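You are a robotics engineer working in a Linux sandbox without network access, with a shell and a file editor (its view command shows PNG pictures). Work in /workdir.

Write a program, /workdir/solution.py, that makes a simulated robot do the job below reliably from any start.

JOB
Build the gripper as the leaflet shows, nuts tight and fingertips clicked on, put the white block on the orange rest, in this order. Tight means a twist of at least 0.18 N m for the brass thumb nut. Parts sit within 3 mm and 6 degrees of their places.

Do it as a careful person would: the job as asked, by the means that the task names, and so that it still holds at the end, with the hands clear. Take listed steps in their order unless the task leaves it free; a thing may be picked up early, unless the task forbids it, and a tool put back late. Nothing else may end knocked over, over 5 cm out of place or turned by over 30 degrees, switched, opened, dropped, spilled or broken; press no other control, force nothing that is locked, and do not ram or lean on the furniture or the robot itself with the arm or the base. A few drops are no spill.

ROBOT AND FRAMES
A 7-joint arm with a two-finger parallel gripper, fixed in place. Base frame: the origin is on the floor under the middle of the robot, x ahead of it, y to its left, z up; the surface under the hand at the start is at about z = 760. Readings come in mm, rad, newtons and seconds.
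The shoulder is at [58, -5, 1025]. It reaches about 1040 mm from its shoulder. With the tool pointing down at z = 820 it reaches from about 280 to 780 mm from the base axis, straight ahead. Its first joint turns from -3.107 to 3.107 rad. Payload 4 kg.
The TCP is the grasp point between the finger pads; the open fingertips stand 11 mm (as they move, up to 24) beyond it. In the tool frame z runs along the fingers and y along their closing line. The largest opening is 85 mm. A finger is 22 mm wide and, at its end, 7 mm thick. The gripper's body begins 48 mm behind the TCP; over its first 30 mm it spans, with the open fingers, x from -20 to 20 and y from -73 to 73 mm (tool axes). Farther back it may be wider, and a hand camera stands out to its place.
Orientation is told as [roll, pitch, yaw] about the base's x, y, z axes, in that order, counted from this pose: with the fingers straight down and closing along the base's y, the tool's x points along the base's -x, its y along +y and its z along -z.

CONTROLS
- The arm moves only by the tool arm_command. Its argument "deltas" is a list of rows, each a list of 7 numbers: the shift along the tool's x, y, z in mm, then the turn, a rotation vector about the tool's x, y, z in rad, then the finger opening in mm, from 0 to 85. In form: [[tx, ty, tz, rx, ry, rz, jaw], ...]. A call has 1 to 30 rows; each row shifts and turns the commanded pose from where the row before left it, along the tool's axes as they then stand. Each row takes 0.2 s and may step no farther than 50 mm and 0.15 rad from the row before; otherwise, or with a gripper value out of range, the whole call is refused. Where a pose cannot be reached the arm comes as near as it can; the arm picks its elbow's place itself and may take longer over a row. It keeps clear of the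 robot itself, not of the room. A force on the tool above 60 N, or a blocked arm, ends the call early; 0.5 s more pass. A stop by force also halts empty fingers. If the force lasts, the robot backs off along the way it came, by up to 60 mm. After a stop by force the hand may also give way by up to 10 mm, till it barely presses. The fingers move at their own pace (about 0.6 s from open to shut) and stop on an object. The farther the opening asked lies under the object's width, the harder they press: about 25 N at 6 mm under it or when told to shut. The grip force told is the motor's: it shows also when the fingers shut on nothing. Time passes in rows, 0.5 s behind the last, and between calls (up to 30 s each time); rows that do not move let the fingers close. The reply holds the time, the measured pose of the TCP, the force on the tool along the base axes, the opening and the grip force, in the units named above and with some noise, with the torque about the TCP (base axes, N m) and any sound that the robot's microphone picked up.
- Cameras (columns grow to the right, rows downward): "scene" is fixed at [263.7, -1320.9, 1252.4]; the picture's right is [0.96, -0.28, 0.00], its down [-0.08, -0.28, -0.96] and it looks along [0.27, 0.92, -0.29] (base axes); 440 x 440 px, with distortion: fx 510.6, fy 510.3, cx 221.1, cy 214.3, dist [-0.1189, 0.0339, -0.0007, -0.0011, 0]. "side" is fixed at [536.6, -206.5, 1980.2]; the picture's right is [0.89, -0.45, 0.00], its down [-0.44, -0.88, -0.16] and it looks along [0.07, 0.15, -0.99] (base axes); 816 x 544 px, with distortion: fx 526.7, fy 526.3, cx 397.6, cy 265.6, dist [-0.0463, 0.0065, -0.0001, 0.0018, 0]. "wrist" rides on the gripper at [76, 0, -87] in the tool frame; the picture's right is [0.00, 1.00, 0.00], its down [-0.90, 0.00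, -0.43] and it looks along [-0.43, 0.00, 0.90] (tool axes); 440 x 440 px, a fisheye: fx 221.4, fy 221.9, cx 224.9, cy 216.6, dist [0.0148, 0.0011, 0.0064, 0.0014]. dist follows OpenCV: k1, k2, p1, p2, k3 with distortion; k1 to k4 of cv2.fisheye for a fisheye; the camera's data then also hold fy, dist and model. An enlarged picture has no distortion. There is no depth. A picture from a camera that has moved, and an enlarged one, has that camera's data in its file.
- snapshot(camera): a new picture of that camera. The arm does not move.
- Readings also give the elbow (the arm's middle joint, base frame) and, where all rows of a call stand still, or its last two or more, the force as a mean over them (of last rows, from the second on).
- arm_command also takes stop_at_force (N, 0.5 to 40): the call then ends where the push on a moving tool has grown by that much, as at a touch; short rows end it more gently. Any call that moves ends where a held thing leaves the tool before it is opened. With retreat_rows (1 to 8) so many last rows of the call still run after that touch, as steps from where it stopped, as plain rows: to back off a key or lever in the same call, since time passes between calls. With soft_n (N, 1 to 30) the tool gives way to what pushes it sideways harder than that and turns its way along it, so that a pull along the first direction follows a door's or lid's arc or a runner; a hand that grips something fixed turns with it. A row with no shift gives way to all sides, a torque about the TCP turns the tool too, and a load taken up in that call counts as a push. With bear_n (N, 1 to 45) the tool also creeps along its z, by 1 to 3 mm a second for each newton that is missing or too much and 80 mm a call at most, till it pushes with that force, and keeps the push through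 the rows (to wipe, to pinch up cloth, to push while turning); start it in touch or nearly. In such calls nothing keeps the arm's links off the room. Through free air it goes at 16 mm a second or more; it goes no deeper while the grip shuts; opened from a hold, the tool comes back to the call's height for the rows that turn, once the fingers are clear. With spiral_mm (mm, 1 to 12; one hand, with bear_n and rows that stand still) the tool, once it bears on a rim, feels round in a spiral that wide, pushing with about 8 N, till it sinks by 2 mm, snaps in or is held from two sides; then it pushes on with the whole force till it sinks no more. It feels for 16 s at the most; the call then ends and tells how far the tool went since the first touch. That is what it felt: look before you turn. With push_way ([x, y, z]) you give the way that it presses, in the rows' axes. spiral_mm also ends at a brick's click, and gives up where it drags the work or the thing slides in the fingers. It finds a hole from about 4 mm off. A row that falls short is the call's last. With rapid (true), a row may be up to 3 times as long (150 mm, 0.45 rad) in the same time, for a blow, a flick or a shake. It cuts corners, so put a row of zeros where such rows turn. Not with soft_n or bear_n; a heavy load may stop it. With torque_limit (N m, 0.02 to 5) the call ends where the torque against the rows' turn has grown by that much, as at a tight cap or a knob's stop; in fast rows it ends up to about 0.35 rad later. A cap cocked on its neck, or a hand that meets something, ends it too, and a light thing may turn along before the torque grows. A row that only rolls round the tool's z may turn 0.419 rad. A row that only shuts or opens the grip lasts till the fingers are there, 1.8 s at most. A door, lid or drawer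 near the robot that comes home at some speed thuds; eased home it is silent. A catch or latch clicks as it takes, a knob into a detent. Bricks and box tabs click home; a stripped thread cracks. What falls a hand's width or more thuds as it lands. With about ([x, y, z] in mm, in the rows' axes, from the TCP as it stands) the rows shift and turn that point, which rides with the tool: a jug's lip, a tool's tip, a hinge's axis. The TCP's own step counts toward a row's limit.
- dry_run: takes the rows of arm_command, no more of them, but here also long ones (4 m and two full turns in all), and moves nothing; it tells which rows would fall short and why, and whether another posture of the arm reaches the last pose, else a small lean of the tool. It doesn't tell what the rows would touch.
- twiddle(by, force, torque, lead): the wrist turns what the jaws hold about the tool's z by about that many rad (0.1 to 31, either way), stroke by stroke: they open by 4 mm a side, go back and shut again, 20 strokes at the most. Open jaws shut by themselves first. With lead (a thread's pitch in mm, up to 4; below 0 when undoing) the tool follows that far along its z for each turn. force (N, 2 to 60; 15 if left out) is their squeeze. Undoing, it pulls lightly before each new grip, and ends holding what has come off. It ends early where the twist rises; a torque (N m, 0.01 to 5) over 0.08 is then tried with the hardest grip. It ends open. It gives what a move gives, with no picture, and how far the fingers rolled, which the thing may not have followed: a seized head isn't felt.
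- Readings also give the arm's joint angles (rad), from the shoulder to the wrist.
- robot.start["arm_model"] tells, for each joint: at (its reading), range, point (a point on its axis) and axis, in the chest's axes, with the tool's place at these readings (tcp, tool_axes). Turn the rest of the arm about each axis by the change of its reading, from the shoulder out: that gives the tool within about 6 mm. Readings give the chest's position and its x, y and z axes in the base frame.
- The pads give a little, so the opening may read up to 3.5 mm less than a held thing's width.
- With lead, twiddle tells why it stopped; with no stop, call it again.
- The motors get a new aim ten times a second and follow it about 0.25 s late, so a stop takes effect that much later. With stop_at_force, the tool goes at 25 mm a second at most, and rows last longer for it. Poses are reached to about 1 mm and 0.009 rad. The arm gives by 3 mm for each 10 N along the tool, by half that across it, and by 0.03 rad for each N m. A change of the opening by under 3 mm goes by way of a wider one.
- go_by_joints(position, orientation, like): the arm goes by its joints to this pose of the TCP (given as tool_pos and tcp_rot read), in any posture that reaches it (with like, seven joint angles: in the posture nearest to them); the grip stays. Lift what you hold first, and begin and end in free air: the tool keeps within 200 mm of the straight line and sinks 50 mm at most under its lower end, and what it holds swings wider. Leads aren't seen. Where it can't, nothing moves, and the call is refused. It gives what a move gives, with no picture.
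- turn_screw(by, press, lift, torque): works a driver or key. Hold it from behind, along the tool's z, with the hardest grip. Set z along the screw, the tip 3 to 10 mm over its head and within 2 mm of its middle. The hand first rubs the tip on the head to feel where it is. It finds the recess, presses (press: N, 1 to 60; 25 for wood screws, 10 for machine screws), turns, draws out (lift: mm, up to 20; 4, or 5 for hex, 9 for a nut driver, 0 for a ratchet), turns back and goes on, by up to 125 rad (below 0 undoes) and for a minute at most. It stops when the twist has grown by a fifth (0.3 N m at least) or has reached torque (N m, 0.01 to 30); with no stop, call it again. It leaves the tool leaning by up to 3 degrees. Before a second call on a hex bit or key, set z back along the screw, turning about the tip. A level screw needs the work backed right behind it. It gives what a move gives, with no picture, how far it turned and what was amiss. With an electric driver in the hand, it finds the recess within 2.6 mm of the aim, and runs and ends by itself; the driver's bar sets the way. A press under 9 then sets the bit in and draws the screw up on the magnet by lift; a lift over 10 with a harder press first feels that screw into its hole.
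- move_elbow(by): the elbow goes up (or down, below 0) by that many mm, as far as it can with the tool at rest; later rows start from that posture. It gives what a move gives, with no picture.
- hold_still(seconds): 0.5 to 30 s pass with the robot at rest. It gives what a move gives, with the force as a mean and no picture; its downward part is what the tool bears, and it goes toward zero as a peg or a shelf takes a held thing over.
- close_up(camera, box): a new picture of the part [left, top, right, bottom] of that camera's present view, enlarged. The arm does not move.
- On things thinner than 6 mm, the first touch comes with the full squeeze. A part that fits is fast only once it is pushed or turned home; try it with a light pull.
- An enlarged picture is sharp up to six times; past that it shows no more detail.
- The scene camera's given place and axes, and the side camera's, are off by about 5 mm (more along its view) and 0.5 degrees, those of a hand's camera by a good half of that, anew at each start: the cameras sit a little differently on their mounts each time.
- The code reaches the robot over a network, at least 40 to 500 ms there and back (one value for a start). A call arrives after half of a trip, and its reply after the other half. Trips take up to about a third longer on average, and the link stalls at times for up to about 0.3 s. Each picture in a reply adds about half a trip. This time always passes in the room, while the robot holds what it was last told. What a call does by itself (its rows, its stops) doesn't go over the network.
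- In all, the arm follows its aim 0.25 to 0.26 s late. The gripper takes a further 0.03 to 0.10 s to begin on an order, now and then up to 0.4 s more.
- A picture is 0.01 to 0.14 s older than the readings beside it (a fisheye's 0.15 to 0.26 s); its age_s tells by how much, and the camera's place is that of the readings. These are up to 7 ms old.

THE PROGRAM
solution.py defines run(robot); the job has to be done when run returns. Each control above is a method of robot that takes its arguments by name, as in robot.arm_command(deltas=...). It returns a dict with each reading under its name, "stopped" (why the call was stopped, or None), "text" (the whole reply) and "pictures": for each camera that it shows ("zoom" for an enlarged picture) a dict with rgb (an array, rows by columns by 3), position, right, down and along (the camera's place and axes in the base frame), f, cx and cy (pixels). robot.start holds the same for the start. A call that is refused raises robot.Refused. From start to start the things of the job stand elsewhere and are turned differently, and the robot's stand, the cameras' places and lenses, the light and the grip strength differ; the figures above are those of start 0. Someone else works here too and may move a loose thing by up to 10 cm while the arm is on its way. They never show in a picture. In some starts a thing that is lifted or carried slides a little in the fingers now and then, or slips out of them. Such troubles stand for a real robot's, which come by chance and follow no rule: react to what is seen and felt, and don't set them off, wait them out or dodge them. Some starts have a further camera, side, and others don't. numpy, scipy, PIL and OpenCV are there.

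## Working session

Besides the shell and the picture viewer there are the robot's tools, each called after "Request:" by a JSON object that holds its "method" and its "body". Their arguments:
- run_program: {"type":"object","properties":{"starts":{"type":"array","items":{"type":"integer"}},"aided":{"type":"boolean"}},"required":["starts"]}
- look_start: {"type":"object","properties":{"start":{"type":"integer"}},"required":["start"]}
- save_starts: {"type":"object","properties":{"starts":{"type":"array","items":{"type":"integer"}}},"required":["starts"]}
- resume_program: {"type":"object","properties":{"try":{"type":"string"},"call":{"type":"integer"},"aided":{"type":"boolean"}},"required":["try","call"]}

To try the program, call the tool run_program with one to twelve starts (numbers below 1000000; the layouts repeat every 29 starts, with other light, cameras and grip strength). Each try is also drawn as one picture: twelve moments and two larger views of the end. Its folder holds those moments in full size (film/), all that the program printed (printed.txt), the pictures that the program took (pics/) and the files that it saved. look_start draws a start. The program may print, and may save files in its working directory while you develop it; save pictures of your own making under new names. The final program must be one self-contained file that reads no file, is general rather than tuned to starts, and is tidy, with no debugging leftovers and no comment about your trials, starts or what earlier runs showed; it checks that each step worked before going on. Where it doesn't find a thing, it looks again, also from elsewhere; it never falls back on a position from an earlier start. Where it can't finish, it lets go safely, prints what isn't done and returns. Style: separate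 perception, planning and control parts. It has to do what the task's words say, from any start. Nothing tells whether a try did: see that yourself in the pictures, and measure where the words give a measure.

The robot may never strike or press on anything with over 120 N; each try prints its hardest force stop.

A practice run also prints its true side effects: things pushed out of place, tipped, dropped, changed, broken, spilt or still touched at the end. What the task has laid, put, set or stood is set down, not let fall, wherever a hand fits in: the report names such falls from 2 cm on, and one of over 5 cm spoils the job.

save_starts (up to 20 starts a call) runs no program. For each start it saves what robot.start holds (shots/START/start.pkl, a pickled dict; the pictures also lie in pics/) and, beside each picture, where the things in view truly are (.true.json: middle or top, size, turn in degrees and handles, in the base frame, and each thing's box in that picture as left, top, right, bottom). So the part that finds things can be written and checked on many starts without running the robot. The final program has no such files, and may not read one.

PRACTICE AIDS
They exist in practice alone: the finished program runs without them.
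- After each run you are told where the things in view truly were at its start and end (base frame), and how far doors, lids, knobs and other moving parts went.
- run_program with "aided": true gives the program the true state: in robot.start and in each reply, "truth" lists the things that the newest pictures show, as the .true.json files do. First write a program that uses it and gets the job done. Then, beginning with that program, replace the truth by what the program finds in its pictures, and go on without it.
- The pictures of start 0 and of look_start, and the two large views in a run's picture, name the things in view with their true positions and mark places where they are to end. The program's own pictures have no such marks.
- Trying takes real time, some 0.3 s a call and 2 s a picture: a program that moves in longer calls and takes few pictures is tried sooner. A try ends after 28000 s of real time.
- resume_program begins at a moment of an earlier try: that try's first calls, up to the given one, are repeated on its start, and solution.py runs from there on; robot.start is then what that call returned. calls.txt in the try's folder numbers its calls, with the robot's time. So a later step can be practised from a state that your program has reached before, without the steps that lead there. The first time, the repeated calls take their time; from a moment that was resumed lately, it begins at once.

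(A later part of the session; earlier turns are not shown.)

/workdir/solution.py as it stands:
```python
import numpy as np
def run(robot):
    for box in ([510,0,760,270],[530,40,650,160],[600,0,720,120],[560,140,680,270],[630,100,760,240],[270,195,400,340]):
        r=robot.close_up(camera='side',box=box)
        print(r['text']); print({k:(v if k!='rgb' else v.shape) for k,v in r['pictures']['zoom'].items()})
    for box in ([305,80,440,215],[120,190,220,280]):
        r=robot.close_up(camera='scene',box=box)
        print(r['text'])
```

View /workdir/runs/003_start0/pics/001_zoom.png

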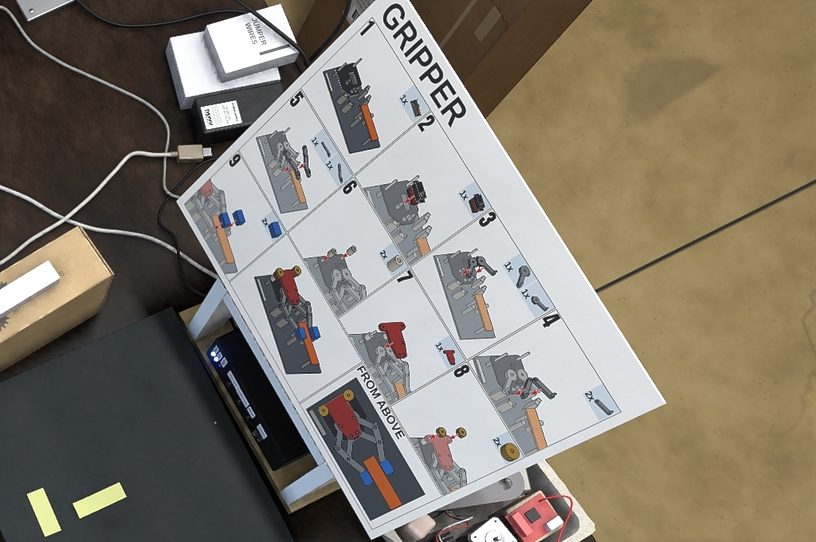

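View /workdir/runs/003_start0/pics/006_zoom.png

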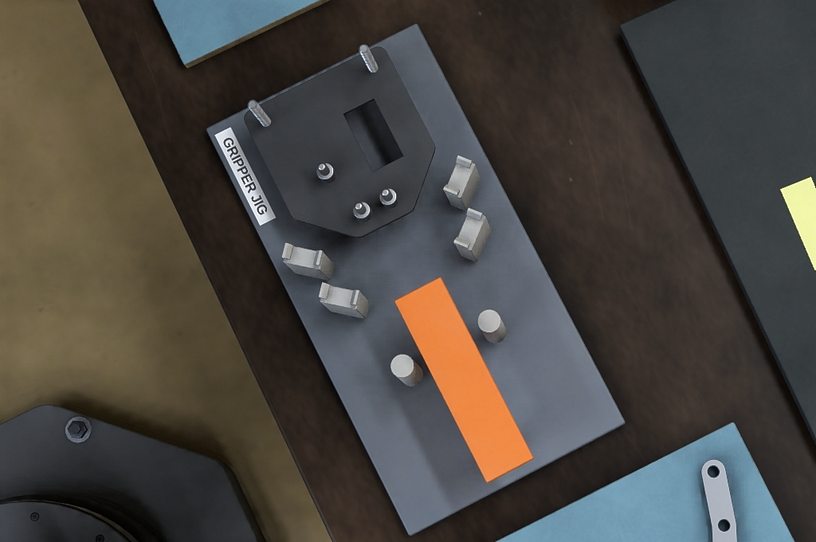

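View /workdir/runs/003_start0/pics/007_zoom.png

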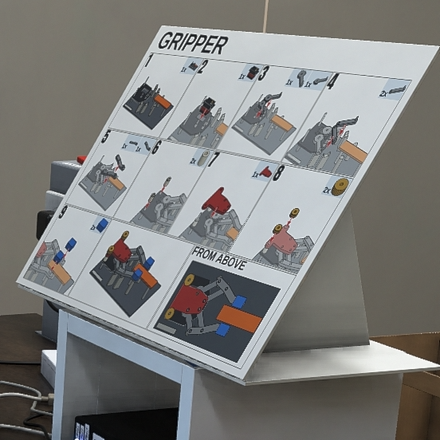

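View /workdir/runs/003_start0/film.png

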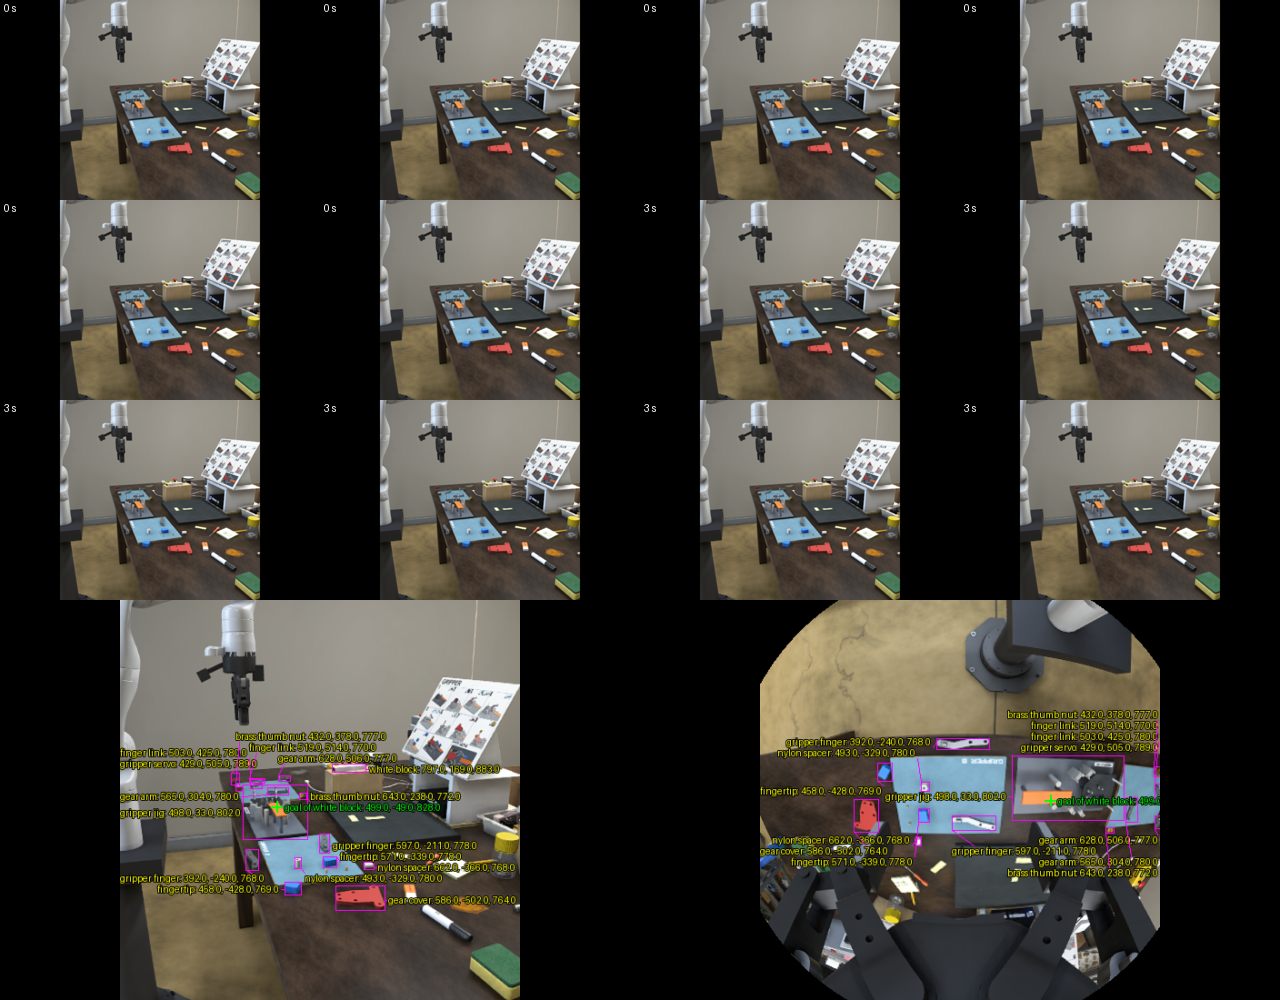

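View /workdir/runs/003_start0/pics/002_zoom.png

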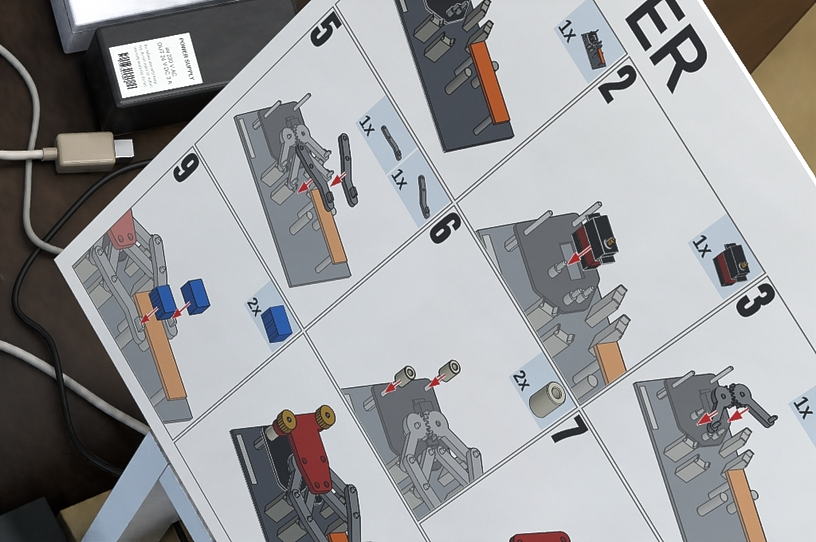

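View /workdir/runs/003_start0/pics/004_zoom.png

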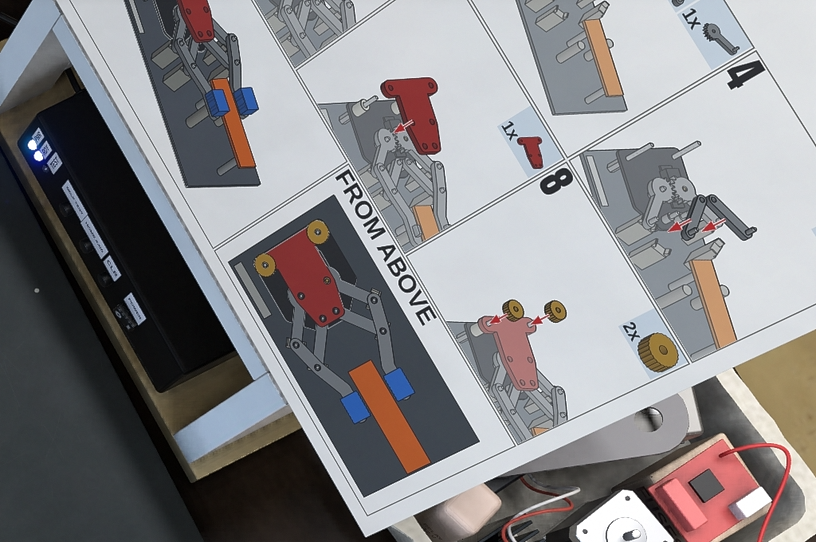

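```bash
cd /workdir; python3 - <<'EOF'
import json,glob
import numpy as np
from collections import Counter
for s in range(29):
    d=json.load(open(f'shots/{s}/pics/000_side.true.json'))
    j=d['things'][0]
    b=d['things'][-1]
    tl=[(t['name'].split()[-1],t['tilt']) for t in d['things'] if t.get('tilt',0)>2]
    import pickle
    st=pickle.load(open(f'shots/{s}/start.pkl','rb'))
    print(s,j['centre'],j['yaw'],j['foot_top_z'][0],'blk',b['centre'],'tool',st['tool_pos'],st['tcp_rot'],st['chest position'],list(st['pictures']))
    print('      ',tl)
EOF
```

```text
0 [498.0, 33.0, 802.0] -89.0 760.0 blk [797.0, 169.0, 883.0] tool [384.4, -241.7, 1123.1] [0.0, 0.0, 0.0] [-0.1, -0.1, 1024.9] ['scene', 'wrist', 'side']
       [('servo', 23), ('arm', 12), ('spacer', 90), ('nut', 50)]
1 [465.0, 40.0, 802.0] -90.0 760.0 blk [695.0, 179.0, 883.0] tool [443.1, -122.7, 1088.9] [0.0, 0.0, 0.0] [0.1, 0.1, 1024.7] ['scene', 'wrist', 'side']
       [('cover', 10)]
2 [394.0, 45.0, 802.0] -106.0 760.0 blk [708.0, 186.0, 883.0] tool [459.6, 15.3, 1038.3] [0.0, 0.0, -0.002] [0.0, -0.1, 1024.9] ['scene', 'wrist', 'side']
       [('nut', 43), ('nut', 44)]
3 [425.0, 147.0, 802.0] -88.0 760.0 blk [653.0, 282.0, 883.0] tool [482.9, 111.8, 1033.6] [0.0, 0.0, 0.0] [-0.2, -0.0, 1024.8] ['scene', 'wrist', 'side']
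       [('nut', 20)]
4 [496.0, 100.0, 802.0] -91.0 760.0 blk [754.0, 226.0, 883.0] tool [434.6, 267.9, 1067.8] [0.0, 0.0, 0.0] [-0.2, 0.0, 1024.7] ['scene', 'wrist', 'side']
       [('cover', 9), ('fingertip', 90)]
5 [333.0, -268.0, 802.0] -134.0 760.0 blk [573.0, -321.0, 883.0] tool [501.0, -210.4, 1018.6] [0.0, 0.0, 0.0] [-0.0, 0.0, 1024.8] ['scene', 'wrist', 'side']
       [('link', 12), ('finger', 20), ('cover', 9), ('nut', 90)]
6 [515.0, 140.0, 802.0] -90.0 760.0 blk [752.0, 274.0, 883.0] tool [450.0, -39.0, 1060.9] [0.0, -0.002, -0.002] [0.1, -0.0, 1024.9] ['scene', 'wrist', 'side']
       [('servo', 90), ('arm', 12), ('link', 17), ('finger', 25)]
7 [416.0, 140.0, 802.0] -90.0 760.0 blk [672.0, 285.0, 883.0] tool [343.5, 275.1, 1106.7] [0.0, 0.0, 0.0] [0.2, -0.0, 1024.9] ['scene', 'wrist', 'side']
       [('arm', 22), ('finger', 9), ('nut', 52), ('nut', 24)]
8 [556.0, 81.0, 802.0] -96.0 760.0 blk [783.0, 246.0, 883.0] tool [440.5, 132.3, 1110.4] [0.0, 0.0, 0.0] [-0.1, -0.1, 1024.9] ['scene', 'wrist', 'side']
       [('finger', 14), ('cover', 6)]
9 [477.0, 322.0, 802.0] -45.0 760.0 blk [537.0, 588.0, 883.0] tool [301.5, 347.2, 1087.0] [0.0, 0.0, 0.0] [0.1, 0.1, 1024.7] ['scene', 'wrist', 'side']
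       [('arm', 30), ('finger', 8), ('spacer', 90), ('fingertip', 28), ('nut', 26)]
10 [461.0, 34.0, 802.0] -93.0 760.0 blk [695.0, 177.0, 883.0] tool [354.3, 300.9, 1019.2] [0.0, 0.0, 0.0] [0.2, 0.0, 1024.9] ['scene', 'wrist', 'side']
       [('cover', 12)]
11 [565.0, 40.0, 802.0] -90.0 760.0 blk [771.0, 176.0, 883.0] tool [497.2, 26.5, 1025.0] [0.0, 0.0, 0.0] [-0.0, -0.1, 1024.8] ['scene', 'wrist', 'side']
       [('spacer', 90), ('nut', 22), ('nut', 21)]
12 [413.0, 74.0, 802.0] -88.0 760.0 blk [682.0, 220.0, 883.0] tool [440.1, -132.8, 1045.3] [0.0, 0.0, 0.0] [0.1, -0.0, 1024.7] ['scene', 'wrist', 'side']
       [('arm', 10), ('nut', 90)]
13 [465.0, 90.0, 802.0] -90.0 760.0 blk [726.0, 251.0, 883.0] tool [414.5, -199.1, 1112.3] [0.0, 0.0, 0.0] [0.0, 0.1, 1024.8] ['scene', 'wrist', 'side']
       [('link', 28)]
14 [515.0, 140.0, 802.0] -90.0 760.0 blk [740.0, 303.0, 883.0] tool [435.6, -146.8, 1119.7] [0.0, 0.0, -0.002] [0.2, -0.0, 1024.7] ['scene', 'wrist', 'side']
       [('spacer', 90), ('fingertip', 29)]
15 [415.0, 90.0, 802.0] -90.0 760.0 blk [699.0, 216.0, 883.0] tool [396.8, 232.2, 1117.1] [0.0, 0.0, 0.0] [0.0, -0.0, 1024.7] ['scene', 'wrist', 'side']
       [('servo', 90), ('arm', 8), ('fingertip', 34), ('nut', 21)]
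16 [465.0, 137.0, 802.0] -91.0 760.0 blk [811.0, 264.0, 883.0] tool [457.4, -49.8, 1052.6] [0.0, -0.002, -0.002] [-0.0, -0.1, 1024.9] ['scene', 'wrist', 'side']
       [('fingertip', 90), ('nut', 90), ('nut', 22)]
17 [522.0, 45.0, 802.0] -92.0 760.0 blk [723.0, 168.0, 883.0] tool [421.1, 184.6, 1062.4] [0.0, 0.0, 0.0] [-0.0, -0.1, 1024.7] ['scene', 'wrist', 'side']
       [('arm', 16), ('spacer', 90), ('cover', 9), ('fingertip', 90)]
18 [448.0, 92.0, 802.0] -94.0 760.0 blk [669.0, 237.0, 883.0] tool [336.4, 282.9, 1031.3] [0.0, 0.0, 0.0] [0.0, 0.0, 1024.8] ['scene', 'wrist', 'side']
       [('servo', 90), ('link', 28), ('cover', 7)]
19 [466.0, 78.0, 802.0] -94.0 760.0 blk [708.0, 227.0, 883.0] tool [459.8, 11.2, 1113.0] [0.0, 0.0, 0.0] [0.2, 0.0, 1024.9] ['scene', 'wrist', 'side']
       [('servo', 90), ('link', 90)]
20 [560.0, 73.0, 802.0] -91.0 760.0 blk [798.0, 210.0, 883.0] tool [442.8, 35.7, 1119.5] [0.0, 0.0, 0.0] [-0.0, 0.1, 1024.9] ['scene', 'wrist', 'side']
       [('link', 13), ('link', 90), ('cover', 7)]
21 [465.0, 40.0, 802.0] -90.0 760.0 blk [696.0, 182.0, 883.0] tool [358.4, 320.0, 1063.8] [0.0, 0.0, 0.0] [-0.1, 0.0, 1024.9] ['scene', 'wrist', 'side']
       [('servo', 90), ('arm', 14), ('finger', 5)]
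22 [420.0, 204.0, 802.0] -91.0 760.0 blk [703.0, 332.0, 883.0] tool [168.5, 424.6, 1098.3] [0.0, 0.0, 0.0] [0.0, -0.0, 1024.8] ['scene', 'wrist', 'side']
       [('arm', 17), ('link', 90), ('cover', 6), ('fingertip', 22)]
23 [565.0, 90.0, 802.0] -90.0 760.0 blk [772.0, 234.0, 883.0] tool [518.8, -131.3, 1013.7] [0.0, 0.0, 0.0] [-0.1, -0.2, 1024.6] ['scene', 'wrist', 'side']
       [('servo', 90), ('finger', 8)]
24 [518.0, 78.0, 802.0] -95.0 760.0 blk [747.0, 209.0, 883.0] tool [238.0, 393.6, 1049.1] [0.0, 0.0, 0.0] [0.2, -0.0, 1024.9] ['scene', 'wrist', 'side']
       [('spacer', 90)]
25 [415.0, 90.0, 802.0] -90.0 760.0 blk [677.0, 229.0, 883.0] tool [454.2, 71.4, 1117.8] [0.0, 0.0, 0.0] [0.0, 0.1, 1024.7] ['scene', 'wrist', 'side']
       [('arm', 14), ('link', 19), ('spacer', 90), ('fingertip', 24)]
26 [429.0, 134.0, 802.0] -88.0 760.0 blk [776.0, 267.0, 883.0] tool [433.6, 152.9, 1094.8] [0.0, 0.0, 0.0] [0.1, -0.0, 1024.8] ['scene', 'wrist', 'side']
       [('servo', 90), ('nut', 24)]
27 [474.0, 195.0, 802.0] -91.0 760.0 blk [741.0, 344.0, 883.0] tool [234.3, 395.5, 1082.4] [0.0, 0.0, 0.0] [-0.1, 0.2, 1024.9] ['scene', 'wrist', 'side']
       []
28 [503.0, 93.0, 802.0] -88.0 760.0 blk [737.0, 236.0, 883.0] tool [435.7, 146.6, 1080.8] [0.0, 0.0, 0.0] [-0.2, -0.1, 1024.7] ['scene', 'wrist', 'side']
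       [('arm', 16), ('finger', 32)]
```

```bash
cd /workdir; mkdir -p v; python3 - <<'EOF'
import cv2,numpy as np
for k,ss in enumerate([[1,2,3,4,5,6],[9,12,16,19,22,23]]):
    ims=[cv2.imread(f'shots/{s}/pics/000_side.png') for s in ss]
    print([i.shape for i in ims])
    ims=[cv2.resize(i,(816,544)) for i in ims]
    cv2.imwrite(f'v/side{k}.png',np.vstack([np.hstack(ims[i:i+2]) for i in range(0,6,2)]))
import pickle
for s in range(29):
    st=pickle.load(open(f'shots/{s}/start.pkl','rb'))
    print(s,[(c,p['rgb'].shape[:2],round(p['f']),p['model'],np.round(p['position']).tolist()) for c,p in st['pictures'].items()])
EOF
```

```text
[(544, 816, 3), (544, 816, 3), (544, 816, 3), (544, 816, 3), (544, 816, 3), (544, 816, 3)]
[(544, 816, 3), (544, 816, 3), (544, 816, 3), (544, 816, 3), (544, 816, 3), (544, 816, 3)]
0 [('scene', (440, 440), 511, 'radial', [264.0, -1321.0, 1252.0]), ('wrist', (440, 440), 221, 'fisheye', [309.0, -242.0, 1208.0]), ('side', (544, 816), 527, 'radial', [537.0, -206.0, 1980.0])]
1 [('scene', (440, 440), 346, 'radial', [-141.0, -825.0, 1168.0]), ('wrist', (440, 440), 221, 'fisheye', [366.0, -123.0, 1174.0]), ('side', (544, 816), 341, 'radial', [460.0, -77.0, 2030.0])]
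2 [('scene', (440, 440), 481, 'radial', [124.0, -1153.0, 1502.0]), ('wrist', (440, 440), 221, 'fisheye', [384.0, 15.0, 1124.0]), ('side', (544, 816), 604, 'radial', [283.0, -18.0, 2307.0])]
3 [('scene', (440, 440), 411, 'radial', [105.0, -763.0, 1365.0]), ('wrist', (440, 440), 221, 'fisheye', [407.0, 111.0, 1119.0]), ('side', (544, 816), 606, 'radial', [149.0, 68.0, 2335.0])]
4 [('scene', (440, 440), 533, 'radial', [-136.0, -1017.0, 1303.0]), ('wrist', (440, 440), 221, 'fisheye', [359.0, 268.0, 1153.0]), ('side', (544, 816), 455, 'radial', [547.0, 18.0, 1965.0])]
5 [('scene', (440, 440), 401, 'radial', [-505.0, -830.0, 1249.0]), ('wrist', (440, 440), 221, 'fisheye', [424.0, -211.0, 1104.0]), ('side', (544, 816), 481, 'radial', [26.0, -511.0, 1933.0])]
6 [('scene', (440, 440), 532, 'radial', [139.0, -1136.0, 1374.0]), ('wrist', (440, 440), 221, 'fisheye', [373.0, -38.0, 1146.0]), ('side', (544, 816), 703, 'radial', [345.0, -159.0, 2305.0])]
7 [('scene', (440, 440), 414, 'radial', [94.0, -850.0, 1223.0]), ('wrist', (440, 440), 221, 'fisheye', [268.0, 275.0, 1192.0]), ('side', (544, 816), 471, 'radial', [414.0, -263.0, 1924.0])]
8 [('scene', (440, 440), 493, 'radial', [206.0, -1169.0, 1433.0]), ('wrist', (440, 440), 221, 'fisheye', [364.0, 132.0, 1196.0]), ('side', (544, 816), 468, 'radial', [589.0, -310.0, 1913.0])]
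9 [('scene', (440, 440), 502, 'radial', [1060.0, -822.0, 1250.0]), ('wrist', (440, 440), 221, 'fisheye', [225.0, 348.0, 1172.0]), ('side', (544, 816), 457, 'radial', [718.0, 117.0, 1917.0])]
10 [('scene', (440, 440), 529, 'radial', [-2.0, -1176.0, 1277.0]), ('wrist', (440, 440), 221, 'fisheye', [279.0, 300.0, 1104.0]), ('side', (544, 816), 512, 'radial', [474.0, 13.0, 1980.0])]
11 [('scene', (440, 440), 439, 'radial', [305.0, -1179.0, 1347.0]), ('wrist', (440, 440), 221, 'fisheye', [420.0, 26.0, 1110.0]), ('side', (544, 816), 691, 'radial', [415.0, -181.0, 2257.0])]
12 [('scene', (440, 440), 329, 'radial', [70.0, -831.0, 1193.0]), ('wrist', (440, 440), 221, 'fisheye', [363.0, -133.0, 1131.0]), ('side', (544, 816), 531, 'radial', [90.0, 144.0, 2293.0])]
13 [('scene', (440, 440), 375, 'radial', [13.0, -781.0, 1264.0]), ('wrist', (440, 440), 221, 'fisheye', [339.0, -199.0, 1197.0]), ('side', (544, 816), 462, 'radial', [472.0, 299.0, 1958.0])]
14 [('scene', (440, 440), 415, 'radial', [228.0, -841.0, 1306.0]), ('wrist', (440, 440), 221, 'fisheye', [359.0, -146.0, 1204.0]), ('side', (544, 816), 447, 'radial', [471.0, 196.0, 2009.0])]
15 [('scene', (440, 440), 429, 'radial', [-193.0, 954.0, 1204.0]), ('wrist', (440, 440), 221, 'fisheye', [321.0, 232.0, 1203.0]), ('side', (544, 816), 555, 'radial', [337.0, 1050.0, 1473.0])]
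16 [('scene', (440, 440), 385, 'radial', [174.0, 954.0, 1329.0]), ('wrist', (440, 440), 221, 'fisheye', [381.0, -50.0, 1138.0]), ('side', (544, 816), 494, 'radial', [455.0, -52.0, 1978.0])]
17 [('scene', (440, 440), 374, 'radial', [394.0, -937.0, 1201.0]), ('wrist', (440, 440), 221, 'fisheye', [344.0, 185.0, 1148.0]), ('side', (544, 816), 465, 'radial', [496.0, -81.0, 1973.0])]
18 [('scene', (440, 440), 396, 'radial', [300.0, 1022.0, 1141.0]), ('wrist', (440, 440), 221, 'fisheye', [260.0, 283.0, 1117.0]), ('side', (544, 816), 569, 'radial', [284.0, 202.0, 2282.0])]
19 [('scene', (440, 440), 454, 'radial', [-72.0, 968.0, 1242.0]), ('wrist', (440, 440), 221, 'fisheye', [384.0, 11.0, 1198.0]), ('side', (544, 816), 435, 'radial', [345.0, 408.0, 1984.0])]
20 [('scene', (440, 440), 318, 'radial', [237.0, -869.0, 1154.0]), ('wrist', (440, 440), 221, 'fisheye', [366.0, 35.0, 1204.0]), ('side', (544, 816), 451, 'radial', [592.0, -333.0, 1897.0])]
21 [('scene', (440, 440), 426, 'radial', [94.0, -936.0, 1225.0]), ('wrist', (440, 440), 221, 'fisheye', [283.0, 320.0, 1149.0]), ('side', (544, 816), 487, 'radial', [304.0, -286.0, 1956.0])]
22 [('scene', (440, 440), 359, 'radial', [-32.0, -807.0, 1178.0]), ('wrist', (440, 440), 221, 'fisheye', [92.0, 424.0, 1184.0]), ('side', (544, 816), 546, 'radial', [407.0, 9.0, 2039.0])]
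23 [('scene', (440, 440), 384, 'radial', [69.0, -696.0, 1190.0]), ('wrist', (440, 440), 221, 'fisheye', [442.0, -131.0, 1099.0]), ('side', (544, 816), 657, 'radial', [458.0, -224.0, 2259.0])]
24 [('scene', (440, 440), 339, 'radial', [220.0, -858.0, 1115.0]), ('wrist', (440, 440), 221, 'fisheye', [162.0, 393.0, 1134.0]), ('side', (544, 816), 483, 'radial', [462.0, 57.0, 1974.0])]
25 [('scene', (440, 440), 440, 'radial', [-46.0, 925.0, 1186.0]), ('wrist', (440, 440), 221, 'fisheye', [378.0, 71.0, 1203.0]), ('side', (544, 816), 704, 'radial', [293.0, -154.0, 2262.0])]
26 [('scene', (440, 440), 473, 'radial', [-49.0, -937.0, 1357.0]), ('wrist', (440, 440), 221, 'fisheye', [358.0, 152.0, 1180.0]), ('side', (544, 816), 646, 'radial', [167.0, -163.0, 2167.0])]
27 [('scene', (440, 440), 363, 'radial', [52.0, 1012.0, 1172.0]), ('wrist', (440, 440), 221, 'fisheye', [159.0, 395.0, 1168.0]), ('side', (544, 816), 525, 'radial', [478.0, -127.0, 1903.0])]
28 [('scene', (440, 440), 437, 'radial', [-222.0, -1030.0, 1203.0]), ('wrist', (440, 440), 221, 'fisheye', [359.0, 147.0, 1166.0]), ('side', (544, 816), 677, 'radial', [334.0, -287.0, 2270.0])]
```

View /workdir/v/side0.png

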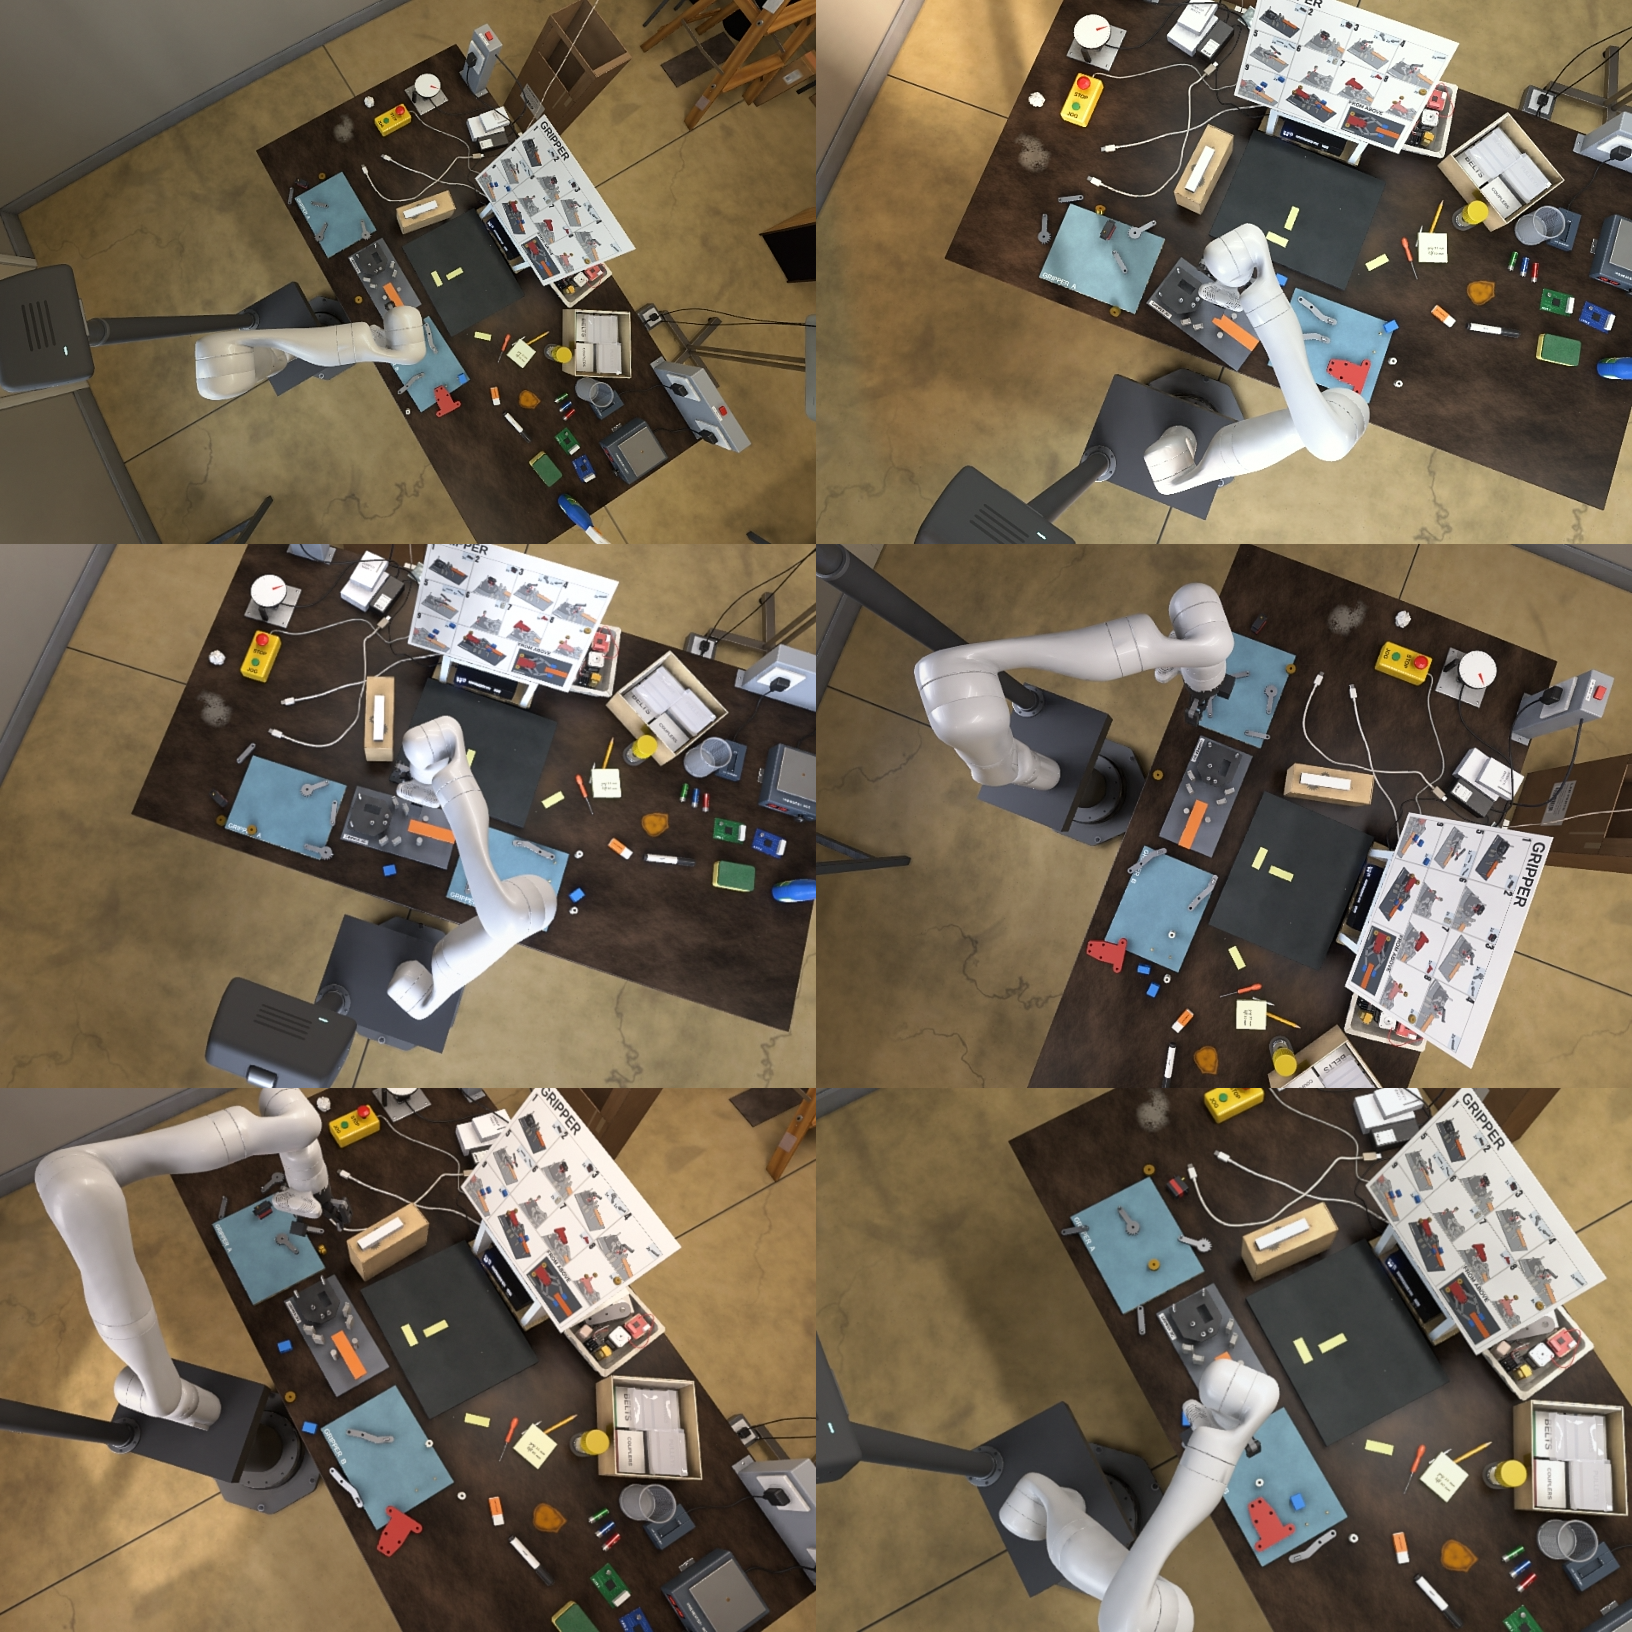

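```bash
cd /workdir; pip list 2>/dev/null | head -40; which gcc g++ cc clang; mkdir -p src; cat > src/base.py <<'EOF'
import numpy as np, cv2, pickle, time, os
from scipy.spatial.transform import Rotation as Rot
R0=np.diag([-1.,1.,-1.])
def rpy2R(rpy): return Rot.from_euler('xyz',rpy).as_matrix()@R0
def R2rpy(R): return Rot.from_matrix(R@R0).as_euler('xyz')
def rz(a): return Rot.from_rotvec([0,0,a]).as_matrix()
def ry(a): return Rot.from_rotvec([0,a,0]).as_matrix()
def rx(a): return Rot.from_rotvec([a,0,0]).as_matrix()
def down(yaw): return rz(yaw)@R0
CAMP=np.array([76.,0,-86]); CAMZ=np.array([-0.4291,0,0.9032])
class Arm:
    def __init__(s,robot):
        s.r=robot; s.last=robot.start; s.p=np.array(s.last['tool_pos'],float); s.R=rpy2R(s.last['tcp_rot']); s.jaw=85.
    def rows(s,p,R,jaw=None,step=45,astep=0.14):
        if jaw is not None: s.jaw=jaw
        rv=Rot.from_matrix(s.R.T@R).as_rotvec()
        n=int(max(1,np.ceil(np.linalg.norm(p-s.p)/step),np.ceil(np.linalg.norm(rv)/astep)))
        out=[]; Rc=s.R.copy(); d=(p-s.p)/n
        for i in range(n):
            out.append([*(Rc.T@d),*(rv/n),s.jaw]); Rc=Rc@Rot.from_rotvec(rv/n).as_matrix()
        s.p=np.array(p,float); s.R=R.copy()
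        return [[float(x) for x in r] for r in out]
    def run(s,rows,**k):
        for i in range(0,len(rows),30):
            s.last=s.r.arm_command(deltas=rows[i:i+30],**k)
        return s.last
    def go(s,p,R,jaw=None,step=45,**k):
        return s.run(s.rows(np.array(p,float),R,jaw,step),**k)
    def pose(s): return np.array(s.last['tool_pos'],float),rpy2R(s.last['tcp_rot'])
def look_pose(target,R,dist):
    return np.array(target,float)-R@(CAMP+CAMZ*dist)
def project(pic,P):
    P=np.atleast_2d(P)-pic['position']
    x,y,z=P@pic['right'],P@pic['down'],P@pic['along']
    if pic.get('model')=='fisheye':
        r=np.hypot(x,y); th=np.arctan2(r,z); k=pic['dist']
        td=th*(1+k[0]*th**2+k[1]*th**4+k[2]*th**6+k[3]*th**8); sc=td/np.maximum(r,1e-9)
        return np.c_[pic['cx']+pic['f']*x*sc,pic['cy']+pic['fy']*y*sc]
    x=x/z;y=y/z
    if pic.get('model')=='radial':
        k=pic['dist']; r2=x*x+y*y; g=1+k[0]*r2+k[1]*r2*r2+k[4]*r2**3
        x,y=x*g+2*k[2]*x*y+k[3]*(r2+2*x*x),y*g+k[2]*(r2+2*y*y)+2*k[3]*x*y
    return np.c_[pic['cx']+pic['f']*x,pic['cy']+pic.get('fy',pic['f'])*y]
EOF
cat src/base.py > solution.py; cat >> solution.py <<'EOF'
def run(robot):
    print(os.getcwd(), os.listdir('.'), os.path.exists('/workdir/src'), os.cpu_count())
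    a=Arm(robot)
    t=time.time()
    r=a.go([450,0,1150],down(0)); print(time.time()-t, r['text'], list(r['pictures']), list(r.keys()))
    for y in (20,110,200):
      for x in (520,620):
        t=time.time()
        r=robot.close_up(camera='side',box=[x,y,x+136,y+91]); print(time.time()-t)
    R=ry(-1.2)@down(0)
    t=time.time()
    r=a.go([680,-20,1250],R); print(time.time()-t,r['text'])
    t=time.time()
    r=robot.snapshot(camera='wrist'); print(time.time()-t,r['text'],list(r.keys()))
    r=robot.close_up(camera='wrist',box=[120,80,330,290]); print(r['text'],list(r.keys()),{k:(v if k!='rgb' else v.shape) for k,v in r['pictures']['zoom'].items()})
EOF
```

```text
which: no gcc in (/usr/local/sbin:/usr/local/bin:/usr/sbin:/usr/bin:/sbin:/bin)
which: no g++ in (/usr/local/sbin:/usr/local/bin:/usr/sbin:/usr/bin:/sbin:/bin)
which: no cc in (/usr/local/sbin:/usr/local/bin:/usr/sbin:/usr/bin:/sbin:/bin)
which: no clang in (/usr/local/sbin:/usr/local/bin:/usr/sbin:/usr/bin:/sbin:/bin)
```

Request:
{"method": "run_program", "body": {"starts": [0], "aided": true}}

```text
start 0: the program ran to its end; ended at 8 s after 10 calls; force stops 0; side effects: none; picture: runs/004_start0/film.png
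truly, at the start (base frame, mm): gripper jig middle [498.0, 33.0, 802.0], turned -89.0 degrees; gripper servo middle [429.0, 505.0, 789.0], turned 96.0 degrees; gear arm middle [628.0, 506.0, 777.0], turned -131.0 degrees; finger link middle [503.0, 425.0, 780.0], turned 46.0 degrees; gripper finger middle [597.0, -211.0, 778.0], turned -90.0 degrees; nylon spacer middle [662.0, -366.0, 768.0], turned -95.0 degrees; gear arm middle [565.0, 304.0, 780.0], turned -1.0 degrees; finger link middle [519.0, 514.0, 770.0], turned -170.0 degrees; gripper finger middle [392.0, -240.0, 768.0], turned -102.0 degrees; nylon spacer middle [493.0, -329.0, 780.0], turned 179.0 degrees; gear cover middle [586.0, -502.0, 764.0], turned 168.0 degrees; fingertip middle [458.0, -428.0, 769.0], turned -36.0 degrees; brass thumb nut middle [432.0, 378.0, 777.0], turned 23.0 degrees; fingertip middle [571.0, -339.0, 778.0], turned -175.0 degrees; brass thumb nut middle [643.0, 238.0, 772.0], turned -123.0 degrees; white block middle [797.0, 169.0, 883.0]
truly, at the end (base frame, mm): gripper jig middle [498.0, 33.0, 802.0], turned -89.0 degrees; gripper servo middle [429.0, 505.0, 789.0], turned 96.0 degrees; gear arm middle [628.0, 506.0, 777.0], turned -131.0 degrees; finger link middle [503.0, 425.0, 780.0], turned 46.0 degrees; gripper finger middle [597.0, -211.0, 778.0], turned -90.0 degrees; nylon spacer middle [662.0, -366.0, 768.0], turned -95.0 degrees; gear arm middle [565.0, 304.0, 780.0], turned -1.0 degrees; finger link middle [519.0, 514.0, 770.0], turned -170.0 degrees; gripper finger middle [392.0, -240.0, 768.0], turned -102.0 degrees; nylon spacer middle [493.0, -329.0, 780.0], turned 179.0 degrees; gear cover middle [586.0, -502.0, 764.0], turned 168.0 degrees; fingertip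 middle [458.0, -428.0, 769.0], turned -36.0 degrees; brass thumb nut middle [432.0, 378.0, 777.0], turned 23.0 degrees; fingertip middle [571.0, -339.0, 778.0], turned -175.0 degrees; brass thumb nut middle [643.0, 238.0, 772.0], turned -123.0 degrees; white block middle [797.0, 169.0, 883.0]
/workdir/runs/004_start0 ['.link', 'solution.py', 'printed.txt', 'pics'] True 2
1.1709306240081787 clock: 2.1
tool_pos: [450.1, 0.2, 1150.4]
tcp_rot: [-0.002, 0.002, 0.0]
contact_force: [0.2, 1.0, 0.1]
torque: [-0.03, -0.03, -0.01]
width: 85.4
grip_force: 0.0
joint angles: [0.323, 0.185, 0.415, 1.33, -0.072, 1.644, -3.06]
elbow: [137.1, 20.8, 1437.9]
joints allow a turn about the tool's z of: [0.0, -6.283]
chest position: [-0.1, -0.1, 1024.9]
chest axes: [[1.0, 0.0, 0.0], [0.0, 1.0, 0.0], [0.0, 0.0, 1.0]] [] ['stopped', 'text', 'clock', 'tool_pos', 'tcp_rot', 'contact_force', 'torque', 'width', 'grip_force', 'joint angles', 'elbow', "joints allow a turn about the tool's z of", 'chest position', 'chest axes', 'truth', 'pictures']
1.631861925125122
1.6645424365997314
1.5165514945983887
1.216435194015503
1.2883498668670654
1.3220939636230469
1.5490822792053223 clock: 7.3
tool_pos: [680.8, -19.1, 1249.5]
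tcp_rot: [0.009, -1.197, -0.01]
contact_force: [-0.6, -0.4, -0.9]
torque: [0.02, 0.01, 0.01]
width: 85.4
grip_force: 0.0
joint angles: [0.501, 0.065, 0.606, 1.782, -0.806, 0.154, -2.34]
elbow: [88.3, 8.5, 1444.8]
joints allow a turn about the tool's z of: [0.873, -6.283]
chest position: [-0.1, -0.1, 1024.9]
chest axes: [[1.0, 0.0, 0.0], [0.0, 1.0, 0.0], [0.0, 0.0, 1.0]]
2.1893787384033203 taken ['stopped', 'text', 'taken', 'truth', 'pictures']
1.68 times; it has an f, cx and cy of its own ['stopped', 'text', '1.68 times; it has an f, cx and cy of its own', 'truth', 'pictures'] {'position': array([ 572.4,  -18.7, 1209.2]), 'right': array([0.0043, 1.    , 0.0033]), 'down': array([-0.0717, -0.003 ,  0.9975]), 'along': array([ 0.9975, -0.0045,  0.0717]), 'f': 372.5, 'cx': 219.5, 'cy': 293.4, 'age_s': 0.222, 'rgb': (440, 440, 3)}
```

```bash
cd /workdir; ls runs/004_start0/pics; python3 -c "
import pkgutil; print(sorted(m.name for m in pkgutil.iter_modules() if 'site-packages' in str(m.module_finder) or 'dist-packages' in str(m.module_finder)))"; python3 --version; lscpu | head -20
```

```text
000_scene.json
000_scene.png
000_side.json
000_side.png
000_wrist.json
000_wrist.png
002_zoom.json
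002_zoom.png
003_zoom.json
003_zoom.png
004_zoom.json
004_zoom.png
005_zoom.json
005_zoom.png
006_zoom.json
006_zoom.png
007_zoom.json
007_zoom.png
010_wrist.json
010_wrist.png
011_zoom.json
011_zoom.png
['OpenGL', 'PIL', 'absl', 'etils', 'fsspec', 'glfw', 'importlib_resources', 'mujoco', 'numpy', 'scipy', 'typing_extensions', 'zipp']
Python 3.13.15bash: lscpu: command not found
```

View /workdir/runs/004_start0/pics/007_wrist.png

```text
The path /workdir/runs/004_start0/pics/007_wrist.png does not exist. Please provide a valid path.
```

View /workdir/runs/004_start0/pics/011_zoom.png

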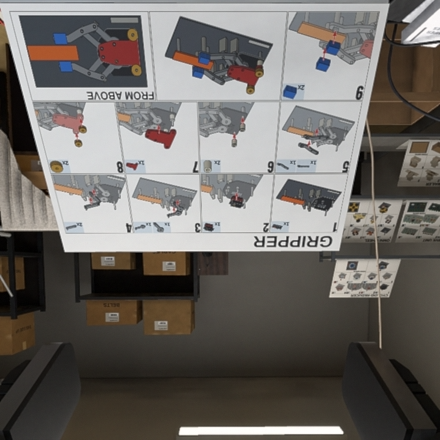

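View /workdir/runs/004_start0/pics/010_wrist.png

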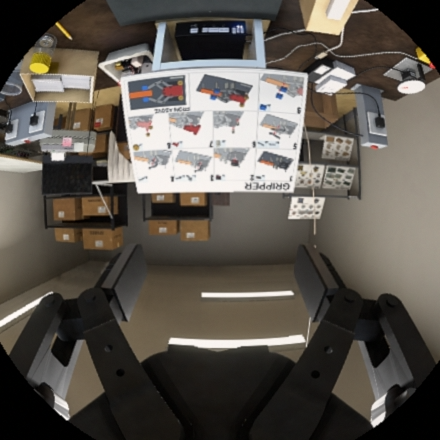

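```bash
cd /workdir; cat > v/st.py <<'EOF'
import cv2,json,numpy as np
ref=json.load(open('runs/003_start0/pics/001_zoom.json'))
K=lambda d:np.array([[d['f'],0,d['cx']],[0,d['f'],d['cy']],[0,0,1.]])
src=np.float32([[404,-6],[666,404],[371,538],[177,201]])
W,H=2400,1950
Hm=cv2.getPerspectiveTransform(src,np.float32([[0,0],[W,0],[W,H],[0,H]]))
out=np.zeros((H,W,3),np.uint8)
for f in ['runs/003_start0/pics/001_zoom']+[f'runs/003_start0/pics/00{i}_zoom' for i in (2,3,4,5)]+[f'runs/004_start0/pics/00{i}_zoom' for i in range(2,8)]:
    d=json.load(open(f+'.json')); im=cv2.imread(f+'.png')
    M=Hm@K(ref)@np.linalg.inv(K(d))
    w=cv2.warpPerspective(im,M,(W,H),flags=cv2.INTER_CUBIC); m=cv2.warpPerspective(np.full(im.shape[:2],255,np.uint8),M,(W,H))
    m=cv2.erode(m,np.ones((9,9)))
    out[m>254]=w[m>254]
cv2.imwrite('v/leaf.png',out)
cv2.imwrite('v/leaf1.png',out[200:850,:1300]);cv2.imwrite('v/leaf2.png',out[200:850,1150:])
cv2.imwrite('v/leaf3.png',out[750:1400,:1300]);cv2.imwrite('v/leaf4.png',out[750:1400,1150:])
cv2.imwrite('v/leaf5.png',out[1300:,:1300]);cv2.imwrite('v/leaf6.png',out[1300:,1150:])
EOF
python3 v/st.py
```

```text
(no output)
```

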